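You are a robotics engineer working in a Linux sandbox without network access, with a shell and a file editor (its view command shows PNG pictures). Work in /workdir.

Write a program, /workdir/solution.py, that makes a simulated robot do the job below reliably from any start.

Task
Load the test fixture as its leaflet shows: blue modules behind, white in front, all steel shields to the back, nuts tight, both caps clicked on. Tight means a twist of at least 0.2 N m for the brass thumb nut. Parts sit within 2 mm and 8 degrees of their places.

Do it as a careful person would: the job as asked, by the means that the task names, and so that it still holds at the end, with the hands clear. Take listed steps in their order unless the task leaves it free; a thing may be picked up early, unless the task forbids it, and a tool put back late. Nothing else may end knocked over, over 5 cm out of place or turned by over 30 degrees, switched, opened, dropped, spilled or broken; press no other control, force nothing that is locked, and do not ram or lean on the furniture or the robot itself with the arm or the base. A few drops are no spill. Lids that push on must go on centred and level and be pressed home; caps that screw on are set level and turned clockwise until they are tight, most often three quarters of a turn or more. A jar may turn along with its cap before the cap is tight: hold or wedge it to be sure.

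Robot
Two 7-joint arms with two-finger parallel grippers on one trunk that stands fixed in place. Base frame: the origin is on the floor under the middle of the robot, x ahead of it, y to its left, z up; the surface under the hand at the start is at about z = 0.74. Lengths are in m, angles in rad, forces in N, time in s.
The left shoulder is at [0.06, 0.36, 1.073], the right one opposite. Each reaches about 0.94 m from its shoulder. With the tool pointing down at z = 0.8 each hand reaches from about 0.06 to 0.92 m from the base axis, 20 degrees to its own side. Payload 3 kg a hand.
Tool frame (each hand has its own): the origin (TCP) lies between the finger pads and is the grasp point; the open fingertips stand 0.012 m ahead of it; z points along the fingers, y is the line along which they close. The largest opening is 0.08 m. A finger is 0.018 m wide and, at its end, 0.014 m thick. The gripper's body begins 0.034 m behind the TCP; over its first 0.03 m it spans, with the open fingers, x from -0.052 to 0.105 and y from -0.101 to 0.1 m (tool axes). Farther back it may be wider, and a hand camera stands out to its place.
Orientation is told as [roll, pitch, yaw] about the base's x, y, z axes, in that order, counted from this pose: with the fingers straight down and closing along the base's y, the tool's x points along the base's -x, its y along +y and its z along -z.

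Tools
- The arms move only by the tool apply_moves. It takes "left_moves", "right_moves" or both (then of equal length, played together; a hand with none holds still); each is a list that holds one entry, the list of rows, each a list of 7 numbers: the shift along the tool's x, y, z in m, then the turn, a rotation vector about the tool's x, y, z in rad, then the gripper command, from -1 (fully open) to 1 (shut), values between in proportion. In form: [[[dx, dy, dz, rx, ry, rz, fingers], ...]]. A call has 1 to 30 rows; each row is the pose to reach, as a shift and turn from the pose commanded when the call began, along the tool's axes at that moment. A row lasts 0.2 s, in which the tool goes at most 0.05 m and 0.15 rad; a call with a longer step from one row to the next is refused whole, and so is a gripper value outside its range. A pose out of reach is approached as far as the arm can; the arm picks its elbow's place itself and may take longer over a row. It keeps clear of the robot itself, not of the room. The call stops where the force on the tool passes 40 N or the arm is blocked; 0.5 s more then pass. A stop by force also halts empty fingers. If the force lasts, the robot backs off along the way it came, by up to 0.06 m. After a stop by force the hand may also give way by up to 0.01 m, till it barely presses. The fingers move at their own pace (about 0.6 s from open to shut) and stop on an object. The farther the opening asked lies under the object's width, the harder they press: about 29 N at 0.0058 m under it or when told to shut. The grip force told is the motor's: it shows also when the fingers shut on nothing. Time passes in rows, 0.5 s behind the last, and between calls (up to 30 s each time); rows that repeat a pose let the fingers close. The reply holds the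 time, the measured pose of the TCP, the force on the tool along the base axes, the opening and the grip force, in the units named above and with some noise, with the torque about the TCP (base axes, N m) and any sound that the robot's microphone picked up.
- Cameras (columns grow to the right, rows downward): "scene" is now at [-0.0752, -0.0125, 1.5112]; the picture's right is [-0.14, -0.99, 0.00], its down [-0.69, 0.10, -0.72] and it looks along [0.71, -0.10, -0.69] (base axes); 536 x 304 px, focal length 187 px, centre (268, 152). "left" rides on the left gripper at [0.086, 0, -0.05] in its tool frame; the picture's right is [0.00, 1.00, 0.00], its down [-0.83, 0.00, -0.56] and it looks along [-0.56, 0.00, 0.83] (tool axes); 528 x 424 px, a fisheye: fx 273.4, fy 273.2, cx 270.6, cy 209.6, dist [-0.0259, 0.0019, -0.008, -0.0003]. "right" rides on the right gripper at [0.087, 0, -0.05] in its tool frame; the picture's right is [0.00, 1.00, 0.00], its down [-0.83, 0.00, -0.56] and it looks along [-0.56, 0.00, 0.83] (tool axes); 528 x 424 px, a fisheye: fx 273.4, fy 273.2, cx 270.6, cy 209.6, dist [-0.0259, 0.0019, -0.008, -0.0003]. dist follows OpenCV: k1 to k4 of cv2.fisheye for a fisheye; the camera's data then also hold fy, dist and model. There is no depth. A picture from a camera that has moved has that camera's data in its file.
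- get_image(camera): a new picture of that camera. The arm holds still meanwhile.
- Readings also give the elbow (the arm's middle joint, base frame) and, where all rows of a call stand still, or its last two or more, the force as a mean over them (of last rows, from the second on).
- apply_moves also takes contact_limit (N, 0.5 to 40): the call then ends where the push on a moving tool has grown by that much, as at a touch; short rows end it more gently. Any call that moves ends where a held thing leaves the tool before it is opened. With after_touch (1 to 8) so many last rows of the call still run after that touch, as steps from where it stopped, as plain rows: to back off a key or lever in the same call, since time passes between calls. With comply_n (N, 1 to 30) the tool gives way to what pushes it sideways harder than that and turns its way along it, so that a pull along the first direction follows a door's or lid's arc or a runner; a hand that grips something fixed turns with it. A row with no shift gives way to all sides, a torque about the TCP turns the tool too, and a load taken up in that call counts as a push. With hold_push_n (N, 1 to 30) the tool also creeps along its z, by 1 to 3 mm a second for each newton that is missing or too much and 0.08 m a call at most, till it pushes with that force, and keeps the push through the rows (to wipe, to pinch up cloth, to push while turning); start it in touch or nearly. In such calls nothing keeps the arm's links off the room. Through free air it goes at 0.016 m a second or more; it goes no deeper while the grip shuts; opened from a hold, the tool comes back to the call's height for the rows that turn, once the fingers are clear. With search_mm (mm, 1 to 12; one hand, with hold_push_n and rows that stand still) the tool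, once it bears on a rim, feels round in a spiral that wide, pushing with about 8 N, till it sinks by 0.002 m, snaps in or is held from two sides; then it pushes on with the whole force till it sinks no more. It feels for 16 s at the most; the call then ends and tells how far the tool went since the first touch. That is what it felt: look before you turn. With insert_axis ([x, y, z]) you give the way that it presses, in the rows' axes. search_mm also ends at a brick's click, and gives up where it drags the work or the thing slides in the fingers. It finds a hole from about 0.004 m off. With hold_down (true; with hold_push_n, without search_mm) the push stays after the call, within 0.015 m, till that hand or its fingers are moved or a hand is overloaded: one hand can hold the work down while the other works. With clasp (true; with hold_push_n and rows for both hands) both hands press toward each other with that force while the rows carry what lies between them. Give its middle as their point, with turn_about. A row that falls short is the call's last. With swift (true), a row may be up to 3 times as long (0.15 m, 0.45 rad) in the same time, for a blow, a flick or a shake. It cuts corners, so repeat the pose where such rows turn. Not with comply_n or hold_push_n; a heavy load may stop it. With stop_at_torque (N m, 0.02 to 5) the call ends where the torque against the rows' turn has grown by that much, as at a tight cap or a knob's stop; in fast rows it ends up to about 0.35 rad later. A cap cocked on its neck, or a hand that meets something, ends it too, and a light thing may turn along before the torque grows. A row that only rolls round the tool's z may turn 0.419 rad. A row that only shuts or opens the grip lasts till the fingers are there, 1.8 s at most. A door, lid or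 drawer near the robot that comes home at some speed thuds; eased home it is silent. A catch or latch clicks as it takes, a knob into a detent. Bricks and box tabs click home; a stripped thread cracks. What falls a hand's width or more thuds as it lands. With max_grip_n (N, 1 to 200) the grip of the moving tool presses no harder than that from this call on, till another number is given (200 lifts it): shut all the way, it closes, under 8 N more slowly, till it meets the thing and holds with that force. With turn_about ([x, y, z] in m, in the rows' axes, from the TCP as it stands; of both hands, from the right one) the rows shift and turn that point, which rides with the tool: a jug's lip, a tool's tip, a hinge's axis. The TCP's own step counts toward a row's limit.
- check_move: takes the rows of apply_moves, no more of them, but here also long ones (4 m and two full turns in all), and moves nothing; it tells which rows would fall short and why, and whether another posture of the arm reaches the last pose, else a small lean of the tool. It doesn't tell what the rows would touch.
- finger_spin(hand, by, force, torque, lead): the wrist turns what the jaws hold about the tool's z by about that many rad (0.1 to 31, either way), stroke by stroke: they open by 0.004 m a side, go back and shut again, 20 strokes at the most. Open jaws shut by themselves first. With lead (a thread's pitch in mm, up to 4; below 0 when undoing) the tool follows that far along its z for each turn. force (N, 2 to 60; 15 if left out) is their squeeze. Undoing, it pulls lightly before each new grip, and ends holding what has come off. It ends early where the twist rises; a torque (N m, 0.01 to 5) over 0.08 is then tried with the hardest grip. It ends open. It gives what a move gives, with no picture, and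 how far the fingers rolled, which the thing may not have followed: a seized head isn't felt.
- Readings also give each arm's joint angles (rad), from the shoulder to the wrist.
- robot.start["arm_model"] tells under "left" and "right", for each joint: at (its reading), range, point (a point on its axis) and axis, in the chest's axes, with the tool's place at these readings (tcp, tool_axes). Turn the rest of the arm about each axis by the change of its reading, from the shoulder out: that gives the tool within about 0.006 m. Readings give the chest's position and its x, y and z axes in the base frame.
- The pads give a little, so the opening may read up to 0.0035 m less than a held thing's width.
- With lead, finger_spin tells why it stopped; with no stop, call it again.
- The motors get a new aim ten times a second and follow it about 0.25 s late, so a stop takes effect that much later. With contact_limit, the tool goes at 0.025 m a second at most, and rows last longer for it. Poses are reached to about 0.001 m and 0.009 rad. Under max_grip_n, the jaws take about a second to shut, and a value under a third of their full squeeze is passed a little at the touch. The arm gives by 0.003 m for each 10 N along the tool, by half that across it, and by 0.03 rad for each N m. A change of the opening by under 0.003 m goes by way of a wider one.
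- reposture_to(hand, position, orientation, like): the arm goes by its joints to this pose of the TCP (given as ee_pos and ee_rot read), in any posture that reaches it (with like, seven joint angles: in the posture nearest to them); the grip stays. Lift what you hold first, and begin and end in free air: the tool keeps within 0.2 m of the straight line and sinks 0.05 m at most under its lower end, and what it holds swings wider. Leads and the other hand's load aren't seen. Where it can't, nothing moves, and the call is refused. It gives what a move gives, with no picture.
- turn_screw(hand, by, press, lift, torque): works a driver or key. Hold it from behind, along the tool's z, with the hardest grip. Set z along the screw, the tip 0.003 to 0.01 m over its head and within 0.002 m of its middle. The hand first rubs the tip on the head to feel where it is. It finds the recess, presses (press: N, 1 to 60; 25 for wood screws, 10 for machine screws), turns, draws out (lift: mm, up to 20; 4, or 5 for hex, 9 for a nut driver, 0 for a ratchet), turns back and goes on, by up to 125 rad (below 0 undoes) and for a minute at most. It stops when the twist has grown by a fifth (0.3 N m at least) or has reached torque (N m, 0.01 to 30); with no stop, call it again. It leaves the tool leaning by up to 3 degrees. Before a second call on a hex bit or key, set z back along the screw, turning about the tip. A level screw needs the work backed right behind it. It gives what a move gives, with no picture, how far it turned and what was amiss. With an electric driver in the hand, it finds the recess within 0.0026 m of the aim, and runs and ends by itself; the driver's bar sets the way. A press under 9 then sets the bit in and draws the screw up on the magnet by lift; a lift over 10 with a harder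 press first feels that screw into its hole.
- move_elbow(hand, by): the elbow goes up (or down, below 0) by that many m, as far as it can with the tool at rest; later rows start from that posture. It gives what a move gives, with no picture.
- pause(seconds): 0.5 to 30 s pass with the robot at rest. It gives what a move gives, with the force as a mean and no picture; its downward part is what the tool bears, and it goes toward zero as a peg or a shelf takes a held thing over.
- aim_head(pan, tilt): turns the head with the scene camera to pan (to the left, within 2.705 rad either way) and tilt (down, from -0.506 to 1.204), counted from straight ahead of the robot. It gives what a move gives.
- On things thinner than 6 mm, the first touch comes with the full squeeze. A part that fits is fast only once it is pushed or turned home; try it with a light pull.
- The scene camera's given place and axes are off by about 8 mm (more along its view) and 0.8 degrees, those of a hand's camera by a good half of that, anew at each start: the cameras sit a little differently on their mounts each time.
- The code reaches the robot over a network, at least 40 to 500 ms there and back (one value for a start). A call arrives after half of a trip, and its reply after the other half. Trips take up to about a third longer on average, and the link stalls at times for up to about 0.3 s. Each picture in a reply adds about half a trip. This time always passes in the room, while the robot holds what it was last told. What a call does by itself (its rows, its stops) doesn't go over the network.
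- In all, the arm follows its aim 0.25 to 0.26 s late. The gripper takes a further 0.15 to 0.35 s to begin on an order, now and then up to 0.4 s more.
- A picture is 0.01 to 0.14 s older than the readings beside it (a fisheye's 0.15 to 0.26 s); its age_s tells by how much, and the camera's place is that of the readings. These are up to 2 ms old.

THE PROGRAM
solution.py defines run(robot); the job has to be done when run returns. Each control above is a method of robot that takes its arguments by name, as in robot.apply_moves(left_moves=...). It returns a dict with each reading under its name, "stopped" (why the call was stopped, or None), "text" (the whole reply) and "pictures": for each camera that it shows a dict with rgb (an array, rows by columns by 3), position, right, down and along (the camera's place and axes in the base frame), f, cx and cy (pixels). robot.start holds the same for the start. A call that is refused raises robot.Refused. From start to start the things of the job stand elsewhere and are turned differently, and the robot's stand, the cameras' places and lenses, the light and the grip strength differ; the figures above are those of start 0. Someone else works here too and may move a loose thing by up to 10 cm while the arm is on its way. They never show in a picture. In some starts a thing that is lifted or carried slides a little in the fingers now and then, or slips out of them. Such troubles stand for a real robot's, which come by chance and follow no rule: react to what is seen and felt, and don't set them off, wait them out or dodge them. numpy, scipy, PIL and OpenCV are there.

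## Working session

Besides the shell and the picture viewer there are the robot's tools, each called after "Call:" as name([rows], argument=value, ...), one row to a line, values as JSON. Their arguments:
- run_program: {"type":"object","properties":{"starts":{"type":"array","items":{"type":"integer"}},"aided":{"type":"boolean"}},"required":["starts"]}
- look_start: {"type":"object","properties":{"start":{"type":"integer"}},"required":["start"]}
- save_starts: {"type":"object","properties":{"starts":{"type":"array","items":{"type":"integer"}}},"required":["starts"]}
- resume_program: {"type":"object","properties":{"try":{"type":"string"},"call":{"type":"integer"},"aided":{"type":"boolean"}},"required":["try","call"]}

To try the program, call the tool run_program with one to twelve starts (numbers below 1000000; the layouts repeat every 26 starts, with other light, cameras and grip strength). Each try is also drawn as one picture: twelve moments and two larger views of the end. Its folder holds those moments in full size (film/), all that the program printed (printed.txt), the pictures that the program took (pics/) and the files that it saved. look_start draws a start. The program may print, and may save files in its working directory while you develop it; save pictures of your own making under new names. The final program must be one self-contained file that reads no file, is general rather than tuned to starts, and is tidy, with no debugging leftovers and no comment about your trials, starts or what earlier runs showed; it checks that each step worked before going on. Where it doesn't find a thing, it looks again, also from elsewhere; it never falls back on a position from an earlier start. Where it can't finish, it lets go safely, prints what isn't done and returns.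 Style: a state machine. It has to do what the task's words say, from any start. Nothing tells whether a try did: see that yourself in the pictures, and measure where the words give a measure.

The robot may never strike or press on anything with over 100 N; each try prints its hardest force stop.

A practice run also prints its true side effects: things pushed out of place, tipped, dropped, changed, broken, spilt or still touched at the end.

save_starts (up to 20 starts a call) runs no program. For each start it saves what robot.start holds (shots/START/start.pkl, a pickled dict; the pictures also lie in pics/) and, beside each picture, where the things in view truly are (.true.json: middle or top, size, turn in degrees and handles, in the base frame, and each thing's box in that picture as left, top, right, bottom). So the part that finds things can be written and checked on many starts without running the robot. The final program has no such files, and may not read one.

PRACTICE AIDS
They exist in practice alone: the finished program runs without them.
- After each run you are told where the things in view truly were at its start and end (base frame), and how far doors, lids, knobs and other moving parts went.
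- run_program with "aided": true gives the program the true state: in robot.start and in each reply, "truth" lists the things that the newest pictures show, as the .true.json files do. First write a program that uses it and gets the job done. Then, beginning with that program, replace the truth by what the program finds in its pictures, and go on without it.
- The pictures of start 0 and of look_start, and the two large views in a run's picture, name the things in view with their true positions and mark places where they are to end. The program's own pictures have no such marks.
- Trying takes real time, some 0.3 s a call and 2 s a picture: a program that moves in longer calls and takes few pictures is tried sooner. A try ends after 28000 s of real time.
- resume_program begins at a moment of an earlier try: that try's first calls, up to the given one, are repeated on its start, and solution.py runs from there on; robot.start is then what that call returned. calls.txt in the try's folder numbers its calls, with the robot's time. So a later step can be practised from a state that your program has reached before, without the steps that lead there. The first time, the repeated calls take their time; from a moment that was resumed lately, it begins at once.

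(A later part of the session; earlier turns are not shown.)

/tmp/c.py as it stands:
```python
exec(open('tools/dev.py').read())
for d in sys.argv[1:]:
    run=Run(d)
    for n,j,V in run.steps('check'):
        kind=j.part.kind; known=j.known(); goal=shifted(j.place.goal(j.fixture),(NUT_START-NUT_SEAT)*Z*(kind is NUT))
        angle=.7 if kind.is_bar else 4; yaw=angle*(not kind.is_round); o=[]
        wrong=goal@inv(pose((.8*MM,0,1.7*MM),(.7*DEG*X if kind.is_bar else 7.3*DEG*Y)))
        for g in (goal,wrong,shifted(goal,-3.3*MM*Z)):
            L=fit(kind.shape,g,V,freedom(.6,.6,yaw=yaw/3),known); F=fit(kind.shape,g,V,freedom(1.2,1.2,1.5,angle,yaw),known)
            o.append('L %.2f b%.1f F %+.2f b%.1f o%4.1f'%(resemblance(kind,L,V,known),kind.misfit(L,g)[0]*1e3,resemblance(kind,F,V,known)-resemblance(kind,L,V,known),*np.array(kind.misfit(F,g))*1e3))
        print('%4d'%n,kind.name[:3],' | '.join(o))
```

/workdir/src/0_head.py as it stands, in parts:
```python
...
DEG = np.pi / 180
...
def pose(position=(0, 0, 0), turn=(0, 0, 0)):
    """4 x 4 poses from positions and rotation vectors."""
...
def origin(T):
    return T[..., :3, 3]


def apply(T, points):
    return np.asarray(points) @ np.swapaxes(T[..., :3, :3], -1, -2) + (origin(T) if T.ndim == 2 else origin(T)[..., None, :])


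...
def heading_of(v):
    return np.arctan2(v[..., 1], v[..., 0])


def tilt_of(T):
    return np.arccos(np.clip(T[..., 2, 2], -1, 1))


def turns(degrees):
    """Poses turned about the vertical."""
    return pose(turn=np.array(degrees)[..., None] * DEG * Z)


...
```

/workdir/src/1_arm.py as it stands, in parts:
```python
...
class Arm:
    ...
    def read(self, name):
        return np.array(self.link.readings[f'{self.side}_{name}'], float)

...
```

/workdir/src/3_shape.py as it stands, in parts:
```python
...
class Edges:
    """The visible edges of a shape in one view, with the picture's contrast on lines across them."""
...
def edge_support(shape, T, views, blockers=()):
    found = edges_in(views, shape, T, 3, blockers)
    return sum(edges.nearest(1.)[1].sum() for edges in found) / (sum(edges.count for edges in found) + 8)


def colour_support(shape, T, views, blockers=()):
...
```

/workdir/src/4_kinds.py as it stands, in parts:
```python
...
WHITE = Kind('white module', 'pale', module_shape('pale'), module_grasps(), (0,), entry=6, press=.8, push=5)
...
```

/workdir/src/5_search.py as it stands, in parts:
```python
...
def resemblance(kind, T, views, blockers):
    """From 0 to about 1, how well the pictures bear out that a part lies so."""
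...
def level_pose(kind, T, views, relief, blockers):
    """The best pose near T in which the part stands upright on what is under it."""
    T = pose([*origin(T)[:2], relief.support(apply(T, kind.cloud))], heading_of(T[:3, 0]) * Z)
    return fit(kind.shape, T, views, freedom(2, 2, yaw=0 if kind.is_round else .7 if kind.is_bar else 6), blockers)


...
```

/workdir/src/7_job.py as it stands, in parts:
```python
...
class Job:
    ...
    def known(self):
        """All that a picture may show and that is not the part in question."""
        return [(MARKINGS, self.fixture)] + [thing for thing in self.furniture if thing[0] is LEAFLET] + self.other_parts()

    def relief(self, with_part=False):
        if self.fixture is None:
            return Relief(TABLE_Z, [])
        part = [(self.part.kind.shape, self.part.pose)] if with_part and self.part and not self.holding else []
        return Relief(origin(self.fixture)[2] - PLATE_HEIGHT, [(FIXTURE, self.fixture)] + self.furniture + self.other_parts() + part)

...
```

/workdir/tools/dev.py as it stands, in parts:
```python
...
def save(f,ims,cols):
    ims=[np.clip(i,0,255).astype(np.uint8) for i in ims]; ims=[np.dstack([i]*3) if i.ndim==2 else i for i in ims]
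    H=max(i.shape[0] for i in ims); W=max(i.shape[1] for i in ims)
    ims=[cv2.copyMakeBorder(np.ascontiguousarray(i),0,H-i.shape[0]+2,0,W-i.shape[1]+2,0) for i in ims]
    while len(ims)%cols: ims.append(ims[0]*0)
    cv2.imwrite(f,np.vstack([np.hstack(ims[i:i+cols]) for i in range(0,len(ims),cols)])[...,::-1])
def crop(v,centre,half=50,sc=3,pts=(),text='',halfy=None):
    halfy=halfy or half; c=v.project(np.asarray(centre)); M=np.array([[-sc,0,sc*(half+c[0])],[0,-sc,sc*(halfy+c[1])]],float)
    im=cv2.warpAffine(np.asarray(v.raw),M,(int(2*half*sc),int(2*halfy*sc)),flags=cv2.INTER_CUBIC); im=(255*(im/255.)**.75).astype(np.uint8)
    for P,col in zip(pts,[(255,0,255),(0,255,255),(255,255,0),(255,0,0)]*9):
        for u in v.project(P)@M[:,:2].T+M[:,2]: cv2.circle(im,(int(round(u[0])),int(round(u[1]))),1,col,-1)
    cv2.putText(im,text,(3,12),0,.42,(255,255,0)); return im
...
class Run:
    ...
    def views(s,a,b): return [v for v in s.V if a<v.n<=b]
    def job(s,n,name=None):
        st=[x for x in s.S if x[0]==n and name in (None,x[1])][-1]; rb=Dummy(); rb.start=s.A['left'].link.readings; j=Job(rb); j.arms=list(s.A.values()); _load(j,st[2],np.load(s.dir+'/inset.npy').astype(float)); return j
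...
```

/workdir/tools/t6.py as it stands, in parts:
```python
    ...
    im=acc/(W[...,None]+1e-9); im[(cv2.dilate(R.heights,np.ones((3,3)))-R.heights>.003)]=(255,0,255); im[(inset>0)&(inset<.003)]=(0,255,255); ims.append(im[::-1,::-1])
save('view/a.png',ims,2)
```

```bash
cd /workdir; cat tools/devwrap.py; cat tools/mk.sh; cat tools/dev.py; cat tools/ed.py; cat tools/s.py; cat tools/l.sh; cat tools/c.py; ls runs | tail -20
```

```text
# ---- development wrapper
import pickle as _pk, sys as _sys, time as _time, traceback as _tb
np.set_printoptions(precision=1, suppress=True, linewidth=200)
class _Rec:
    def __init__(s, robot):
        s._r = robot; s.Refused = robot.Refused; s._f = open('replies.pkl', 'wb'); s.n = 0; s.truth = None
        s.start = robot.start if 'left_ee_pos' in robot.start else robot.pause(seconds=.5)
        _pk.dump(('start', {}, dict(s.start)), s._f); s.last = s.start
    def __getattr__(s, name):
        def f(**kw):
            r = getattr(s._r, name)(**kw); s.n += 1; s.last = r
            if name == 'get_image': s.truth = r.get('truth')
            if (r.get('stopped') and 'torque g' not in r['stopped']) or r.get('heard'): print('      #%d' % s.n, (r.get('stopped') or '')[:44], r.get('heard') or '', *[r.get(k[:-5] + 'wrist_force') for k in kw if k.endswith('moves')])
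            _pk.dump((name, kw, {k: v for k, v in r.items() if k != 'text'}), s._f); s._f.flush(); return r
        return f
_K = dict(NEST=NEST, CONTACT=CONTACT, BLUE=BLUE, WHITE=WHITE, NUT=NUT, RED=RED, YELLOW=YELLOW); _N = {id(v): k for k, v in _K.items()}
def _dump(j):
    ix = lambda p: j.parts.index(p) if p in j.parts else None
    return dict(fixture=j.fixture, fur=[(s is LEAFLET, T) for s, T in j.furniture], parts=[(_N[id(p.kind)], p.pose) for p in j.parts], part=ix(j.part), flags=dict(reviewed=j.reviewed, calibrated=j.calibrated, holding=j.holding),
                places=[{k: (ix(v) if k == 'part' else v) for k, v in p.__dict__.items() if k not in ('kind', 'nest')} for p in j.places], place=j.places.index(j.place), arms=[(a.side, a.mount, a.balance, a.opening, a.aim) for a in j.arms],
                carry=j.carry and {k: (v.side if k == 'arm' else v) for k, v in j.carry.__dict__.items()})
def _load(j, d, inset):
    j.fixture = d['fixture']; j.furniture = [(LEAFLET if l else TRAY, T) for l, T in d['fur']]; j.parts = [Part(_K[k], T) for k, T in d['parts']]; get = lambda i: None if i is None else j.parts[i]; j.part = get(d['part'])
    for p, q in zip(j.places, d['places']): p.__dict__.update(q); p.part = get(p.part)
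    j.place = j.places[d['place']]; A = {a.side: a for a in j.arms}; j.arms = [A[a[0]] for a in d['arms']]; j.inset = inset; j.__dict__.update(d['flags'])
    for a, q in zip(j.arms, d['arms']): a.mount, a.balance, a.opening, a.aim = q[1:]
    if d['carry']: j.carry = Carry.__new__(Carry); j.carry.__dict__.update(d['carry']); j.carry.arm = A[j.carry.arm]
def _true(kind, T):
    c = apply(T, kind.middle); L = [t for t in REC.truth or [] if all(w in t['name'] for w in kind.name.split()) and norm(np.array(t['centre']) - c) < .03]
    return 'at %s yaw %.1f tilt %.1f' % (c * 1e3, heading_of(T[:3, 0]) / DEG, tilt_of(T) / DEG) + ''.join(' TRUE%s y%.0f t%.0f' % ((np.array(t['centre']) - c) * 1e3, t['yaw'] + 90, t['tilt']) for t in L)
def _wrap(name):
    f = getattr(Job, name)
    def g(j):
        n = REC.n; _pk.dump((n, name, _dump(j)), _SF); _SF.flush(); part = j.part; t = _time.process_time(); fr = []
        def tr(frame, ev, arg): fr.append(frame); _sys.settrace(None)
        try:
            _sys.settrace(tr); return f(j)
        finally:
            L = fr[0].f_locals
            o = ['%s=%.2f' % (k, L[k] * m) for k, m in (('match', 1), ('pixels_off', 1), ('slid', 1), ('short', 1e3), ('beside', 1e3), ('over', 1e3)) if k in L and np.ndim(L[k]) == 0 and name != 'survey']
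            if name in ('insert', 'check') and L.get('_'): o.append('TRIES %d' % (L['_'] + 1))
            if name == 'tick_off': print(j.place.name, 'done')
            if name == 'fasten': o.append(str(j.place.fast))
            if name in ('inspect', 'check') and part: o.append(_true(part.kind, part.pose))
            if name in ('align', 'check_grasp'): o.append(_true(part.kind, j.arm.pose @ inv(j.carry.grasp)))
            if name == 'pick': o.append('w %.1f g %.0f' % (j.arm.width * 1e3, j.arm.read('grip_force')))
            if name == 'calibrate': o.append('%s %.1f' % (origin(j.fixture) * 1e3, heading_of(j.fixture[:3, 0]) * 1e3))
            if name == 'survey': o.append(' '.join(_N[id(p.kind)][:2] + ('!' if tilt_of(p.pose) > .01 else '') for p in j.parts if p not in j.seated_parts()) + ' fur %d' % len(j.furniture)); np.save('inset.npy', j.inset.astype(np.float16))
            if name == 'plan' and j.carry:
                c = j.carry; G = c.grasp; o.append('%s %s head %.0f z %s at %s -> %s %.0f' % (c.arm.side, 'final' if c.final else 'via', heading_of((part.pose @ G)[:3, 1]) / DEG - 90, np.arcsin(G[:2, 2]) / DEG, origin(G) * 1e3, origin(c.target)[:2] * 1e3, heading_of(c.target[:3, 0]) / DEG))
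            if o: print('  #%d-%d t%.0f c%.0f %s' % (n, REC.n, j.link.readings['time_s'], _time.process_time() - t, name), *o)
    setattr(Job, name, g)
_run = run
def run(robot):
    global REC, _SF
    for _n in 'locate calibrate survey choose inspect plan pick transport set_down check_grasp align insert check fasten recover review tick_off'.split():
        if hasattr(Job, _n): _wrap(_n)
    _t, _u = Spanner.tighten, Spanner.turn
    def turn(s, poses, torque, **kw):
        r = _u(s, poses, torque, **kw); t = [t for t in REC.last.get('truth') or [] if 'nut' in t['name'] and norm(np.array(t['centre']) - origin(s.stroke[0])) < .02]
        s.log.append('%s%s%s' % ({.11: 'r', .21: 'w'}.get(torque, 'W'), '!' * r, '%.0f' % t[0]['yaw'] if t else '')); return r
    def tighten(s):
        s.log = []
        try: return _t(s)
        finally: print('    tighten', s.arm.side, len(s.stroke) * 3, 'turns %.1f' % s.turns, *[x for x in s.log if x[0] != 'r' or '!' in x])
    Spanner.tighten, Spanner.turn = tighten, turn
    REC = _Rec(robot); _SF = open('states.pkl', 'wb'); out = _sys.stdout; _sys.stdout = open('log.txt', 'w', buffering=1)
    try: _run(REC)
    except Exception: print(_tb.format_exc())
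    finally: print('cpu', round(_time.process_time()), 'calls', REC.n); _sys.stdout = out
cd /workdir && cat src/[0-9]*.py tools/devwrap.py > solution.py && python3 -c "import solution"
import glob,pickle,sys,os,time
for _f in sorted(glob.glob('/workdir/src/[0-9]*.py')): exec(compile(open(_f).read(),_f,'exec'))
np.set_printoptions(precision=2,suppress=True,linewidth=200)
def replies(d):
    if not os.path.isdir(d): d=sorted(glob.glob('/workdir/runs/%s*'%d))[-1] if not os.path.isdir('/workdir/runs/'+d) else '/workdir/runs/'+d
    f=open(d+'/replies.pkl','rb'); out=[]
    while True:
        try: out.append(pickle.load(f))
        except Exception: return out
class Dummy: pass
def views_of(d):
    R=replies(d); rb=Dummy(); rb.start=R[0][2]; link=Link(rb); arms={s:Arm(link,s) for s in('left','right')}; V=[]
    for i,(n,kw,r) in enumerate(R):
        if n=='get_image':
            v=View(r['pictures'][kw['camera']],arms[kw['camera']]); v.truth=r.get('truth'); v.n=i; v.raw=r['pictures'][kw['camera']]['rgb']; V.append(v)
        elif n!='check_move': link.readings=r
    return V,arms
def save(f,ims,cols):
    ims=[np.clip(i,0,255).astype(np.uint8) for i in ims]; ims=[np.dstack([i]*3) if i.ndim==2 else i for i in ims]
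    H=max(i.shape[0] for i in ims); W=max(i.shape[1] for i in ims)
    ims=[cv2.copyMakeBorder(np.ascontiguousarray(i),0,H-i.shape[0]+2,0,W-i.shape[1]+2,0) for i in ims]
    while len(ims)%cols: ims.append(ims[0]*0)
    cv2.imwrite(f,np.vstack([np.hstack(ims[i:i+cols]) for i in range(0,len(ims),cols)])[...,::-1])
def crop(v,centre,half=50,sc=3,pts=(),text='',halfy=None):
    halfy=halfy or half; c=v.project(np.asarray(centre)); M=np.array([[-sc,0,sc*(half+c[0])],[0,-sc,sc*(halfy+c[1])]],float)
    im=cv2.warpAffine(np.asarray(v.raw),M,(int(2*half*sc),int(2*halfy*sc)),flags=cv2.INTER_CUBIC); im=(255*(im/255.)**.75).astype(np.uint8)
    for P,col in zip(pts,[(255,0,255),(0,255,255),(255,255,0),(255,0,0)]*9):
        for u in v.project(P)@M[:,:2].T+M[:,2]: cv2.circle(im,(int(round(u[0])),int(round(u[1]))),1,col,-1)
    cv2.putText(im,text,(3,12),0,.42,(255,255,0)); return im
exec(open('/workdir/tools/devwrap.py').read().split('def _wrap')[0]); np.set_printoptions(precision=2)
def states(d):
    f=open(sorted(glob.glob('/workdir/runs/%s*'%d))[0]+'/states.pkl','rb'); out=[]
    while True:
        try: out.append(pickle.load(f))
        except Exception: return out
class Run:
    def __init__(s,d):
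        s.dir=sorted(glob.glob('/workdir/runs/%s*'%d))[0]; s.V,s.A=views_of(s.dir); s.S=states(d)
        for side,mount,bal,*_ in s.S[-1][2]['arms']: s.A[side].mount,s.A[side].balance=mount,bal
        s.F=s.S[-1][2]['fixture']
    def views(s,a,b): return [v for v in s.V if a<v.n<=b]
    def job(s,n,name=None):
        st=[x for x in s.S if x[0]==n and name in (None,x[1])][-1]; rb=Dummy(); rb.start=s.A['left'].link.readings; j=Job(rb); j.arms=list(s.A.values()); _load(j,st[2],np.load(s.dir+'/inset.npy').astype(float)); return j
    def steps(s,name):
        for a,b in zip(s.S,s.S[1:]+[(1e9,)]):
            if a[1]==name: yield a[0],s.job(a[0],name),s.views(a[0],b[0])
def overlay(kind,T,v,c=None,h=None,text='',size=130):
    c=apply(T,kind.middle) if c is None else c; h=(h or 7)/norm(v.eye-c); e=Edges(kind.shape,T,v,3); return crop(v,c,h,size/h,[apply(T,e.points)],halfy=h*.75,text=text)
def sub(p,a,b):
    p=[f for f in __import__('glob').glob('/workdir/src/%s*'%p)][0] if len(p)<3 else p
    s=open(p).read(); assert s.count(a)==1,(p,a,s.count(a)); open(p,'w').write(s.replace(a,b))
def between(p,a,b,new):
    p=[f for f in __import__('glob').glob('/workdir/src/%s*'%p)][0] if len(p)<3 else p
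    s=open(p).read(); i=s.index(a); j=s.index(b,i) if b else len(s); open(p,'w').write(s[:i]+new+s[j:])
import sys,re,glob,collections
for d in sorted(sum([glob.glob('/workdir/runs/%s*'%a) for a in sys.argv[1:]],[])):
    L=open(d+'/log.txt').read().split('\n'); print('==',d.split('/')[-1],L[-2],'grip',next((l.split()[-1] for l in L if ' pick ' in l and not l.endswith('g 0')),''),next((l.split('calibrate')[1] for l in L if 'calibrate' in l),''),'picks',sum(' pick ' in l for l in L),'touch',sum('force on' in l for l in L),'retries',sum('TRIES' in l for l in L))
    last='';tt=[];n=''
    for l in L[:-2]:
        m=re.match(r'  #(\d+)',l); n=m.group(1) if m else n
        if l.startswith('    tighten'): w=l.split(); tt.append(w[4]+':'+re.sub('[-0-9]','',''.join(w[5:])))
        elif not l.startswith(('  #','      #')) and not l.endswith('done') and l!=last: print('  #'+n,l[:110]); last=l
    print('  nuts',*tt,'| snaps',sum('snap' in l for l in L),'| other sounds',[l.strip()[:40] for l in L if re.search('pop|crack|thud',l)])
# l.sh RUN FROM TO : log lines between call numbers
awk -v a=$2 -v b=$3 '{ if (match($0,/^ *#[0-9]+/)) { s=substr($0,RSTART,RLENGTH); gsub(/[ #]/,"",s); n=s+0 } if (n>=a && n<=b) print }' /workdir/runs/$1*/log.txt | sed 's/stopped in row [0-9]* //; s/ c0 / /; s/ c1 / /; s/  */ /g' | cut -c1-${4:-150}
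exec(open('/workdir/tools/dev.py').read())
R=replies(sys.argv[1]); rb=Dummy(); rb.start=R[0][2]; link=Link(rb); A={s:Arm(link,s) for s in('left','right')}
for i,(nm,kw,r) in enumerate(R):
    if nm!='apply_moves': continue
    s='left' if 'left_moves' in kw else 'right'; a=A[s]; T0=a.pose; t0=link.readings['time_s']; link.readings=r
    if int(sys.argv[2])<=i<=int(sys.argv[3]):
        rows=np.array(kw[s+'_moves'][0]); G=T0@pose(rows[-1,:3],rows[-1,3:6]); np.set_printoptions(precision=1)
        print(i,s[0],len(rows),'dt%.1f'%(r['time_s']-t0),origin(a.pose)*1e3,np.round(a.read('ee_rot')/DEG),'err',motion_between(G,a.pose)*1e3,'slack %.0f tw %.0f'%(a.slack(G)*1e3,a.twist(G)/DEG),'q',a.read('joint angles').round(2).tolist(),'F',a.force,'w%.1f'%(a.width*1e3),(r['stopped'] or '')[28:70])
022_start22
022_start5
022_start7
023_start10
024_start1
025_start0
025_start1
025_start2
026_start1
027_start1
028_start1
029_start1
030_start11
030_start16
030_start2
030_start3
030_start4
030_start6
030_start8
030_start9
```

```bash
cd /workdir; python3 tools/s.py 030 | cut -c1-170 | head -120; grep tighten runs/030_start4/log.txt
```

```text
== 030_start11 cpu 128 calls 529 grip 44  [733.5 -49.9 753.5] -0.7 picks 36 touch 20 retries 1
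  #114 no. 1 blue module: the part seems to have been moved
  #148 no. 2 blue module: the part lies elsewhere than it did
  #219 no. 4 blue module: the part lies elsewhere than it did
  #317 no. 1 white module: the part lies elsewhere than it did
  #362 no. 2 white module: the part slipped out of the fingers
  #378 no. 2 white module: the part has slid in the fingers
  #419 no. 3 white module: the fingers met something on the way down
  #524 Not done: no. 3 white module, no. 4 white module, no. 5 white module, back contact bar, front contact bar, bac
  nuts | snaps 0 | other sounds []
== 030_start16 cpu 75 calls 154 grip 43  [733.  -50.1 754. ] -0.7 picks 4 touch 0 retries 0
  #69 back nest bar: the part slipped out of the fingers
  #75 back nest bar: the part is not where it was
  #151 Traceback (most recent call last):
  #151   File "solution.py", line 1656, in run
  #151     try: _run(REC)
  #151          ~~~~^^^^^
  #151   File "solution.py", line 1586, in run
  #151     Job(robot).run()
  #151     ~~~~~~~~~~~~~~^^
  #151   File "solution.py", line 1218, in run
  #151     state = state()
  #151   File "solution.py", line 1625, in g
  #151     _sys.settrace(tr); return f(j)
  #151                               ~^^^
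  #151   File "solution.py", line 1504, in insert
  #151     self.carry.misses += 1
  #151     ^^^^^^^^^^^^^^^^^
  #151 AttributeError: 'Carry' object has no attribute 'misses'
  #151 
  nuts | snaps 0 | other sounds []
== 030_start2 cpu 75 calls 513 grip 22  [732.5 -50.7 754.4] -0.4 picks 29 touch 0 retries 0
  #241 no. 4 blue module: the part seems to have been moved
  #245 no. 4 blue module: the part lies elsewhere than it did
  #290 no. 5 blue module: the left arm stopped: it fell short
  #500 Not done: no. 5 blue module, no. 1 white module, no. 2 white module, no. 3 white module, no. 4 white module, n
  nuts | snaps 0 | other sounds []
== 030_start3 cpu 89 calls 587 grip 34  [732.4 -51.  754.1] -0.7 picks 27 touch 2 retries 0
  # back nest bar: the fixture is not in sight
  #263 no. 2 blue module: the part seems to have been moved
  #266 no. 2 blue module: the part lies elsewhere than it did
  #362 no. 5 blue module: the left arm stopped: it fell short
  #575 Not done: no. 5 blue module, no. 1 white module, no. 2 white module, no. 3 white module, no. 4 white module, n
  nuts | snaps 0 | other sounds []
== 030_start4 cpu 119 calls 1223 grip 25  [732.7 -50.1 753.7] 0.1 picks 36 touch 7 retries 2
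  #483 front contact bar: the left arm stopped: it fell short
  #1184 The fixture is loaded.
  nuts 7.8:r!w!WWWWWW 8.4:r!wr!w!WWWWWW 7.8:r!wr!w!WWWWWW 7.7:r!wr!w!WWWWWW 1.8:r!w!WWWWWW | snaps 2 | other sounds []
== 030_start6 cpu 74 calls 505 grip 24  [733.1 -50.4 754. ] 0.1 picks 28 touch 5 retries 0
  #92 front nest bar: the part slipped out of the fingers
  #98 front nest bar: the part lies elsewhere than it did
  #264 no. 5 blue module: the left arm stopped: it fell short
  #493 Not done: no. 5 blue module, no. 1 white module, no. 2 white module, no. 3 white module, no. 4 white module, n
  nuts | snaps 0 | other sounds []
== 030_start8 cpu 73 calls 460 grip 30  [733.4 -50.7 753.8] -1.1 picks 25 touch 0 retries 0
  #92 front nest bar: the part seems to have been moved
  #94 front nest bar: the part lies elsewhere than it did
  #260 no. 5 blue module: the left arm stopped: it fell short
  #312 no. 5 blue module: no hand can take the part where it lies
  #332 no. 5 blue module: the left arm stopped: it fell short
  #447 Not done: no. 5 blue module, no. 1 white module, no. 2 white module, no. 3 white module, no. 4 white module, n
  nuts | snaps 0 | other sounds []
== 030_start9 cpu 88 calls 468 grip 40  [733.2 -51.  753.8] -0.6 picks 20 touch 14 retries 5
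  #296 no. 1 white module: the part does not sit in its place
  #442 no. 5 white module: no hand can take the part where it lies
  #462 Not done: no. 5 white module, back contact bar, front contact bar, back right thumb nut, back left thumb nut, 
  nuts | snaps 0 | other sounds []
    tighten right 150 turns 7.8 r! w! W W W W W W
    tighten left 108 turns 8.4 r! w r! w! W W W W W W
    tighten right 282 turns 7.8 r!-155 w107 r!-103 w!-123 W-132 W-133 W-133 W-134 W-135 W-135
    tighten left 282 turns 7.7 r!147 w50 r!-119 w!-139 W-139 W-141 W-142 W-142 W-143 W-144
    tighten right 282 turns 1.8 r!-135 w!-135 W-136 W-137 W-137 W-138 W-138 W-140
```

```bash
cd /workdir; sh tools/l.sh 030_start16 60 200 170
```

```text
 #65-69 t168 inspect match=0.68 at [ 843.9 -372.2 748.3] yaw 169.0 tilt 0.0 TRUE[ 0.1 -0.8 0.7] y-11 t0
 #69-69 t168 plan right final head -11 z [-10. 0.] at [ 0. 122. 22.9] -> [849.2 -50.1] 180
 #69-73 t177 pick pixels_off=0.38 w 23.7 g 43
 #74 (right hand): the held thi [0.4, 0.5, -0.6]
back nest bar: the part slipped out of the fingers
 #75-79 t188 c3 inspect match=0.32 at [848.6 -60.1 762.6] yaw 179.8 tilt 0.2
back nest bar: the part is not where it was
 #79-96 t222 c20 survey NE CO CO BL BL BL BL BL NU NU NU NU WH WH WH WH WH RE YE NE! fur 2
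 #96-101 t254 c4 inspect match=0.67 at [ 868.5 -222.4 760.3] yaw 157.2 tilt 5.4 TRUE[-0.5 -0.6 0.7] y-23 t5
 #101-101 t254 plan right final head -23 z [-10. 0.] at [ 0. 122. 22.9] -> [849.2 -50.1] 180
 #101-105 t266 pick pixels_off=0.81 w 23.1 g 44
 #106-112 t284 align match=0.59 at [849. -49.6 817.7] yaw 179.8 tilt 0.4 TRUE[ 0. -0.4 0.3] y0 t1
 #112-116 t294 insert short=0.27
 #116-120 t300 check match=0.68 beside=0.93 over=0.00 at [849.9 -50.4 762.3] yaw -0.1 tilt 0.0 TRUE[ 0.1 -0.6 0.7] y0 t0
back nest bar done
 #120-124 t308 c4 inspect match=0.54 at [ 943.8 -361.5 748.3] yaw 3.0 tilt 0.0 TRUE[ 0.2 -0.5 0.7] y3 t0
 #124-124 t308 plan right via head -177 z [45. -0.] at [ 0. 122. 24.3] -> [ 916. -318.] 60
 #124-129 t324 pick pixels_off=0.44 w 23.7 g 44
 #135-139 t353 inspect match=0.73 at [ 916.4 -317.6 748.3] yaw 60.2 tilt 0.0 TRUE[-0.4 -0.4 0.7] y60 t0
 #139-139 t353 plan right final head 60 z [0. 0.] at [ 0. 122. 21.5] -> [777.2 -50.1] 180
 #139-143 t362 pick pixels_off=0.24 w 23.9 g 44
 #145-151 t383 align match=0.50 at [787.4 -53.1 806.5] yaw 177.2 tilt 4.6 TRUE[0.6 1.1 0.5] y176 t4
 #151-154 t392 insert short=4.76
Traceback (most recent call last):
 File "solution.py", line 1656, in run
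 try: _run(REC)
 ~~~~^^^^^
 File "solution.py", line 1586, in run
 Job(robot).run()
 ~~~~~~~~~~~~~~^^
 File "solution.py", line 1218, in run
 state = state()
 File "solution.py", line 1625, in g
 _sys.settrace(tr); return f(j)
 ~^^^
 File "solution.py", line 1504, in insert
 self.carry.misses += 1
 ^^^^^^^^^^^^^^^^^
AttributeError: 'Carry' object has no attribute 'misses'

cpu 75 calls 154
```

```bash
cd /workdir; sh tools/l.sh 030_start9 105 445 150 | grep -v ' pick ' | sed 's/ tilt 0.0//; s/match=/m/; s/(right hand): //; s/(left hand): //' | cut -c1-130
```

```text
 #107-111 t263 check m0.80 beside=1.17 over=0.61 at [777.8 -50.5 761.5] yaw 0.1 tilt 2.0 TRUE[0.2 0.5 1.5] y0 t0
front nest bar done
 #111-116 t277 inspect m0.85 at [839.7 188.7 747.2] yaw -7.9 TRUE[-0.7 1.3 0.8] y-8 t0
 #116-116 t277 plan left via head -8 z [10. 0.] at [ 0. 0. 15.2] -> [678. 22.] -90
 #124-128 t301 inspect m0.84 at [678.7 21.9 743.2] yaw -89.6 TRUE[-0.7 1.1 0.8] y-90 t0
 #128-128 t301 plan right final head -270 z [20. -0.] at [ 0. 0. 16.2] -> [ 849.5 -127.3] 0
 #135-136 t323 check_grasp slid=2.24 at [ 849.4 -126.9 774.3] yaw 0.3 tilt 1.4 TRUE[-1.4 -0.1 1.7] y0 t1
 #136-140 t330 insert short=0.63
 #140-144 t335 check m0.83 beside=0.34 over=1.46 at [ 848.8 -127.7 765.4] yaw 0.8 tilt 1.0 TRUE[0.2 0.7 0.6] y0 t0
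no. 1 blue module done
 #144-150 t353 inspect m0.82 at [845.1 229.1 747.2] yaw -7.9 TRUE[-1.1 0.9 0.8] y-8 t0
 #150-150 t353 plan left via head -8 z [10. 0.] at [ 0. 0. 15.2] -> [678. 22.] -90
 #158-162 t376 inspect m0.84 at [678.9 22.9 743.2] yaw -90.2 TRUE[0.1 1.1 0.8] y270 t0
 #162-162 t376 plan right final head 90 z [20. -0.] at [ 0. 0. 16.2] -> [848.7 -89.7] 0
 #169-170 t398 check_grasp slid=2.00 at [848.5 -89.4 775. ] yaw -0.2 tilt 1.4 TRUE[-0.5 0.4 2. ] y0 t1
 #170-174 t405 insert short=0.89
 #174-178 t410 check m0.81 beside=0.23 over=1.27 at [848.5 -89.4 765.4] yaw 0.2 tilt 1.5 TRUE[-0.5 0.4 0.6] y0 t0
no. 2 blue module done
 #178-184 t428 inspect m0.86 at [850.4 269.8 747.2] yaw -7.9 TRUE[-1.4 1.2 0.8] y-8 t0
 #184-184 t428 plan left via head -8 z [10. 0.] at [ 0. 0. 15.2] -> [678. 226.] 30
 #190 the force on t [-0.1, -1.2, -0.2]
 #192-196 t450 inspect m0.84 at [678.1 225.3 743.2] yaw 30.0 TRUE[-1.1 0.7 0.8] y30 t0
 #196-196 t450 plan right final head 30 z [25. 0.] at [ 0. 0. 16.5] -> [848.5 -51.3] -0
 #203-204 t470 check_grasp slid=0.00 at [849.1 -51.2 775.6] yaw -0.0 tilt 1.1 TRUE[-1.1 0.2 1.4] y0 t1
 #206 the force on [1.0, -1.1, 0.0]
 #204-208 t477 insert short=0.34
 #208-212 t484 check m0.65 beside=1.17 over=1.01 at [847.6 -52.2 765.5] yaw 0.0 tilt 1.3 TRUE[0.4 0.2 0.5] y0 t0
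no. 3 blue module done
 #212-217 t497 inspect m0.78 at [855.9 311.2 747.2] yaw -6.8 TRUE[-0.9 0.8 0.8] y-8 t0
 #217-217 t497 plan left via head -7 z [10. 0.] at [ 0. 0. 15.2] -> [678. 226.] 30
 #225-229 t519 inspect m0.82 at [678.2 224.9 743.2] yaw 29.3 TRUE[-1.2 0.1 0.8] y29 t0
 #229-229 t519 plan right final head 29 z [25. 0.] at [ 0. 0. 16.5] -> [848.6 -13.5] 0
 #236-237 t539 check_grasp slid=0.00 at [848.7 -13.4 775.8] yaw 0.1 tilt 1.1 TRUE[-0.7 0.4 2.2] y0 t1
 #237-241 t546 insert short=-0.18
 #241-245 t553 check m0.62 beside=0.19 over=0.00 at [848.4 -12.7 764.8] yaw 0.1 tilt 1.1 TRUE[-0.4 -0.3 1.2] y0 t0
no. 4 blue module done
 #245-250 t566 inspect m0.76 at [861.3 351.7 747.2] yaw -7.0 TRUE[-1.3 0.3 0.8] y-8 t0
 #250-250 t566 plan left final head -187 z [30. -0.] at [ 0. 0. 16.7] -> [848.3 25.2] 0
 #257-258 t584 check_grasp slid=1.00 at [848.4 25.7 775.7] yaw 0.0 tilt 1.3 TRUE[-1.4 0.3 1.3] y0 t1
 #260 the force on t [1.1, -0.3, 1.8]
 #258-262 t590 insert short=0.37
 #262-267 t602 check m0.62 beside=0.88 over=0.87 at [848.1 24.6 765.7] yaw -0.4 tilt 1.2 TRUE[-0.1 0.4 0.3] y0 t0
no. 5 blue module done
 #267-271 t609 inspect m0.69 at [787.7 195.8 747.2] yaw 172.7 TRUE[-0.7 1.2 0.8] y172 t0
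 #271-271 t609 plan left via head -7 z [-0. 0.] at [ 0. 0. 13.8] -> [644. 22.] 90
 #279-283 t632 inspect m0.65 at [644.5 21.7 743.2] yaw 90.5 TRUE[-0.5 1.3 0.8] y90 t0
 #283-283 t632 plan right final head -270 z [20. 0.] at [ 0. 0. 16.2] -> [ 777.9 -126.5] 0
 #290-291 t654 check_grasp slid=0.00 at [ 777.9 -125.9 775.1] yaw -0.1 tilt 2.2 TRUE[ 1.1 -0.1 1.9] y0 t2
 #293 the force on [-0.7, 0.4, 0.2]
 #291-296 t662 insert short=0.85
 #296-304 t677 c2 check m0.67 beside=0.60 over=2.70 TRIES 2 at [ 777.8 -126.5 764.2] yaw 0.1 tilt 2.0 TRUE[0.2 0.5 1.8] y0 t0
no. 1 white module: the part does not sit in its place
 #304-308 t685 inspect m0.65 at [ 778.4 -126.7 763.4] yaw -0.2 TRUE[-0.4 0.7 2.6] y0 t0
 #308-308 t685 plan right final head -0 z [20. 0.] at [ 0. 0. 16.2] -> [ 778. -126.9] 0
 #314-315 t696 check_grasp slid=0.00 at [ 778. -127. 775.] yaw 0.3 tilt 1.9 TRUE[-1. 0. 3.] y1 t2
 #315-319 t703 insert short=-0.67
 #319-323 t709 check m0.76 beside=0.98 over=1.36 at [ 777.1 -128.3 764.6] yaw 0.4 tilt 2.0 TRUE[-0.1 0.3 1.4] y0 t0
no. 1 white module done
 #323-328 t722 inspect m0.64 at [793.1 236.4 747.2] yaw 171.6 TRUE[-0.1 0.6 0.8] y172 t0
 #328-328 t722 plan left via head -8 z [-0. 0.] at [ 0. 0. 13.8] -> [644. 22.] 90
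 #336-340 t746 inspect m0.63 at [644.5 22.2 743.2] yaw 89.1 TRUE[-0.5 0.8 0.8] y90 t0
 #340-340 t746 plan right final head 89 z [20. 0.] at [ 0. 0. 16.2] -> [777.9 -90. ] 0
 #347-348 t767 check_grasp slid=1.00 at [778.4 -89.5 775.6] yaw 0.1 tilt 2.1 TRUE[ 0.6 -0.5 2.4] y0 t3
 #350 the force on [-0.6, 0.2, 0.1]
 #353 the force on [-1.6, -0.5, 0.2]
 #356 the force on [-0.4, -0.4, -0.4]
 #359 the force on [-0.7, 0.1, 0.6]
 #348-360 t788 insert short=0.87 TRIES 4
 #360-364 t793 check m0.70 beside=0.44 over=1.03 at [778.4 -89. 765.2] yaw -0.0 tilt 2.3 TRUE[-0.4 -0. 0.8] y0 t0
no. 2 white module done
 #364-369 t806 inspect m0.68 at [798.6 276.8 747.2] yaw 172.9 TRUE[-0.6 1.2 0.8] y172 t0
 #369-369 t806 plan left via head -7 z [-0. 0.] at [ 0. 0. 13.8] -> [712. 226.] 120
 #375 the force on t [0.2, -0.3, 0.8]
 #377-381 t829 inspect m0.71 at [711.9 225.8 743.2] yaw 120.5 TRUE[-0.9 1.2 0.8] y120 t0
 #381-381 t829 plan left final head -60 z [20. -0.] at [ 0. 0. 16.2] -> [778.1 -50.8] 0
 #387-388 t843 check_grasp slid=1.00 at [778.1 -50.3 775. ] yaw 0.4 tilt 1.8 TRUE[0.9 0.3 1. ] y0 t2
 #390 the force on t [-0.3, 0.0, 0.3]
 #393 the force on t [0.1, 0.7, -1.5]
 #395 the force on t [-0.4, 0.0, 1.2]
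 #388-399 t861 insert short=1.00 TRIES 4
 #399-408 t879 c2 check m0.71 beside=0.70 over=2.19 TRIES 2 at [778.2 -50.7 766. ] yaw 0.2 tilt 3.1 TRUE[-0.2 0.7 -0. ] y0 t0
no. 3 white module done
 #408-412 t887 inspect m0.68 at [803.9 317.6 747.2] yaw 171.5 TRUE[-0.9 0.4 0.8] y172 t0
 #412-412 t887 plan left via head -9 z [-0. 0.] at [ 0. 0. 13.8] -> [712. 226.] 120
 #420-424 t909 inspect m0.65 at [711.7 225.2 743.2] yaw 121.0 TRUE[-0.7 0.8 0.8] y120 t0
 #424-424 t909 plan left final head -59 z [20. -0.] at [ 0. 0. 16.2] -> [778.1 -12.9] -0
 #430-431 t924 check_grasp slid=1.00 at [778.3 -13.1 775.5] yaw -0.2 tilt 1.9 TRUE[0.7 0.1 1.5] y-1 t2
 #433 the force on t [-0.3, 0.2, 0.3]
 #435 the force on t [-0.3, 1.0, 0.4]
 #431-438 t935 insert short=0.39 TRIES 2
 #438-442 t941 check m0.81 beside=0.76 over=1.04 at [778.4 -12.4 765.1] yaw -0.3 tilt 0.9 TRUE[-0.4 0.4 0.9] y-1 t0
no. 4 white module done
 #442-446 t949 c3 inspect m0.67 at [809.4 359.2 747.2] yaw -7.8 tilt 180.0 TRUE[-0.4 -0.2 0.8] y172 t0
no. 5 white module: no hand can take the part where it lies
```

```bash
cd /workdir; sh tools/l.sh 030_start11 105 425 150 | grep -v ' pick \|check_grasp\|done' | sed 's/ tilt 0.0//; s/match=/m/; s/(right hand): //; s/(left hand): //; s/ t[0-9]* / /' | cut -c1-120 | head -70
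```

```text
 #105-109 check m0.83 beside=0.66 over=0.00 at [778.2 -50.3 761.8] yaw -0.0 TRUE[-0.2 0.3 1.2] y0 t0
 #109-114 c4 inspect m0.46 at [874.3 182.5 745.9] yaw 6.3 tilt 5.1 TRUE[-3.3 2.5 2.1] y14 t0
 #114-114 plan left via head -174 z [20. -0.] at [ 0. 0. 16.2] -> [678. 22.] 90
no. 1 blue module: the part seems to have been moved
 #116-120 c3 inspect m0.82 at [871.5 185.7 746.6] yaw 13.8 tilt 1.6 TRUE[-0.5 -0.7 1.4] y14 t0
 #120-120 plan left via head -166 z [20. -0.] at [ 0. 0. 16.2] -> [678. 22.] 90
 #128-132 inspect m0.90 at [678.3 22.5 742.9] yaw 89.9 TRUE[-0.3 -0.5 1.1] y90 t0
 #132-132 plan right final head 90 z [20. 0.] at [ 0. 0. 16.2] -> [ 849.5 -126.9] 0
 #140-144 insert short=-0.70
 #144-148 check m0.69 beside=0.50 over=0.00 at [ 850.2 -127. 764.9] yaw 0.3 TRUE[-1.2 0. 1.1] y0 t0
 #148-153 c4 inspect m0.87 at [843.6 304.7 747.1] yaw 13.6 tilt 2.5 TRUE[-0.6 -0.7 0.9] y14 t0
no. 2 blue module: the part lies elsewhere than it did
 #153-157 inspect m0.79 at [842.4 305.4 748.6] yaw 14.3 TRUE[ 0.6 -1.4 -0.6] y14 t0
 #157-157 plan left via head -166 z [ 5. -0.] at [ 0. 0. 14.5] -> [678. 22.] 90
 #166-170 inspect m0.90 at [678.7 22.5 742.9] yaw 90.0 TRUE[-0.7 -0.5 1.1] y90 t0
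 #170-170 plan right final head 90 z [20. 0.] at [ 0. 0. 16.2] -> [849.7 -89. ] 0
 #178-182 insert short=-0.20
 #182-186 check m0.56 beside=1.22 over=0.00 at [851.4 -88.9 764.9] yaw 0.2 TRUE[-1.4 -0.1 1.1] y0 t0
 #186-191 c4 inspect m0.92 at [862.5 225.1 747.4] yaw 13.2 tilt 2.9 TRUE[-0.5 -1.1 0.6] y14 t0
 #191-191 plan left via head -167 z [10. -0.] at [ 0. 0. 15.2] -> [678. 56.] 90
 #199-203 inspect m0.90 at [678.5 55.3 742.9] yaw 90.3 TRUE[-0.5 -0.3 1.1] y90 t0
 #203-203 plan right final head -270 z [25. 0.] at [ 0. 0. 16.5] -> [850.2 -50.8] 0
 #211-215 insert short=-0.80
 #215-219 check m0.69 beside=0.90 over=0.00 at [851.2 -50.4 764.9] yaw 0.2 TRUE[-1.2 -0.6 1.1] y0 t0
 #219-224 inspect m0.72 at [833.2 345.5 748.6] yaw 14.3 TRUE[-0.2 -1.5 -0.6] y14 t0
no. 4 blue module: the part lies elsewhere than it did
 #224-228 c2 inspect m0.82 at [853.6 263.9 747.1] yaw 13.0 tilt 3.9 TRUE[-1.6 0.1 0.9] y14 t0
no. 4 blue module: the part lies elsewhere than it did
 #228-232 c4 inspect m0.86 at [834.4 344.6 746.9] yaw 14.1 tilt 1.8 TRUE[-1.4 -0.6 1.1] y14 t0
no. 4 blue module: the part lies elsewhere than it did
 #232-236 c3 inspect m0.85 at [853. 264.7 747.5] yaw 12.9 tilt 3.9 TRUE[-1. -0.7 0.5] y14 t0
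no. 4 blue module: the part lies elsewhere than it did
 #236-240 c3 inspect m0.87 at [853.2 264.4 747.3] yaw 13.8 tilt 2.7 TRUE[-1.2 -0.4 0.7] y14 t0
 #240-240 plan left via head -166 z [15. -0.] at [ 0. 0. 15.7] -> [678. 22.] 90
 #248-252 inspect m0.89 at [678.7 21.6 742.9] yaw 90.5 TRUE[-0.7 -0.6 1.1] y90 t0
 #252-252 plan right final head -90 z [30. -0.] at [ 0. 0. 16.7] -> [850.3 -12.6] 0
 #263 the force on [-0.2, -0.1, -0.8]
 #261-265 insert short=1.50
 #265-270 check m0.65 beside=0.58 over=0.86 at [850.6 -12.9 765.3] yaw 1.2 tilt 1.6 TRUE[-0.6 -0.1 0.7] y0 t0
 #270-275 c3 inspect m0.54 at [833.4 344.4 746.7] yaw -165.0 tilt 177.0 TRUE[-0.4 -0.4 1.3] y14 t0
 #275-275 plan left via head -75 z [ 2. -28.1] at [-0.5 -0.4 -9.3] -> [818.4 369.9] 148
 #283-287 c3 inspect m0.53 at [817.4 370.8 752.2] yaw 139.4 tilt 90.3 TRUE[-1.4 -1.8 0.8] y193 t90
 #287-287 plan left via head -131 z [-0.1 45.3] at [ 0. -9.5 3.4] -> [821.2 391.9] -120
 #295-299 inspect m0.99 at [819.9 394.9 742.9] yaw 59.7 TRUE[-0.9 -0.9 1.1] y60 t0
 #299-299 plan left final head -120 z [30. -0.] at [ 0. 0. 16.7] -> [850.3 25.2] 0
 #308 the force on [-0.3, -0.3, -0.9]
 #306-312 insert short=1.30 TRIES 2
 #312-317 check m0.64 beside=0.86 over=0.70 at [849.9 25.1 765.2] yaw -0.4 tilt 1.8 TRUE[-0.9 -1.1 0.8] y0 t0
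 #317-321 inspect m0.64 at [810.6 209.1 748.6] yaw -166.3 TRUE[ 0.4 -2.1 -0.6] y194 t0
no. 1 white module: the part lies elsewhere than it did
 #321-325 c3 inspect m0.57 at [820.3 170.2 748. ] yaw -166.1 tilt 3.5 TRUE[ 0.7 -1.2 -0. ] y194 t0
no. 1 white module: the part lies elsewhere than it did
 #325-329 c3 inspect m0.72 at [821. 169.9 747.5] yaw -165.4 tilt 2.1 TRUE[-0. -0.9 0.5] y194 t0
 #329-329 plan left via head 15 z [-5. 0.] at [ 0. 0. 14.5] -> [678. -12.] 90
 #335 the force on [0.4, -0.1, 0.9]
 #337-341 inspect m0.73 at [679.2 -10.3 742.9] yaw 90.5 TRUE[-0.2 -0.7 1.1] y91 t0
 #341-341 plan right final head -270 z [20. 0.] at [ 0. 0. 16.2] -> [ 778.2 -126.3] -0
 #349-353 insert short=-0.30
 #353-357 check m0.79 beside=1.15 over=1.54 at [ 779.1 -126.8 765.5] yaw 0.2 tilt 3.6 TRUE[-1.1 -0.2 0.5] y0 t0
 #357-362 c3 inspect m0.61 at [810.9 208.2 747.6] yaw -165.6 tilt 2.3 TRUE[ 0.1 -1.2 0.4] y194 t0
 #362-362 plan left via head -166 z [0. 0.] at [ 0. 0. 13.8] -> [814. 192.] -60
 #367 the held thin [0.2, -0.1, -1.0]
no. 2 white module: the part slipped out of the fingers
 #368-372 c4 inspect m0.64 at [812.9 195.1 747.4] yaw -79.6 tilt 1.2 TRUE[-0.9 -1.1 0.6] y-80 t0
 #372-372 plan left final head -80 z [25. 0.] at [ 0. 0. 16.5] -> [778.2 -88.4] 0
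no. 2 white module: the part has slid in the fingers
 #383-387 c4 inspect m0.55 at [813.2 195.9 747.3] yaw -78.9 tilt 2.8 TRUE[-0.2 -0.9 0.7] y-80 t0
 #387-387 plan left final head -79 z [25. 0.] at [ 0. 0. 16.5] -> [778.2 -88.4] 0
 #394-398 insert short=0.42
 #398-402 check m0.60 beside=0.81 over=1.02 at [778.7 -87.9 765.3] yaw -0.7 tilt 2.8 TRUE[-0.7 -0.1 0.7] y-1 t0
```

```bash
cd /workdir; cat > /tmp/a.py <<'E'
exec(open('/workdir/tools/dev.py').read())
r=Run('030_start9'); V=r.views(442,446); j=r.job(446,'plan'); j0=r.job(442,'inspect')
ims=[]
for v in V: ims.append(crop(v,apply(j.part.pose,WHITE.middle),60,3,halfy=45))
T=level_pose(WHITE,j0.part.pose,V,j0.relief(),j0.known())
print(origin(j0.part.pose),tilt_of(j0.part.pose),heading_of(j0.part.pose[:3,0])/DEG)
for U in (T,level_pose(WHITE,T@turns(180),V,j0.relief(),j0.known()),j.part.pose):
    print(origin(U)*1e3,heading_of(U[:3,0])/DEG,resemblance(WHITE,U,V,j0.known()),edge_support(WHITE.shape,U,V,j0.known()),colour_support(WHITE.shape,U,V,j0.known()))
ims.append(crop(V[0],apply(j.part.pose,WHITE.middle),60,3,[apply(T,Edges(WHITE.shape,T,V[0],3).points)],halfy=45))
save('view/a.png',ims,3)
E
python3 /tmp/a.py
```

```text
[0.81 0.36 0.74] 3.942476676500724e-08 162.78314327904573
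[808.73 358.79 743.84] 170.40758565774613 0.5569495007513126 0.5948865005059842 0.5353685858044402
[808.88 358.92 743.84] -8.828089923712865 0.37423526009739483 0.4981702678106147 0.5107573002617086
[809.41 359.17 750.64] -7.814601647076085 0.7116342612415693 0.7123025736763698 0.6990617576581939
```

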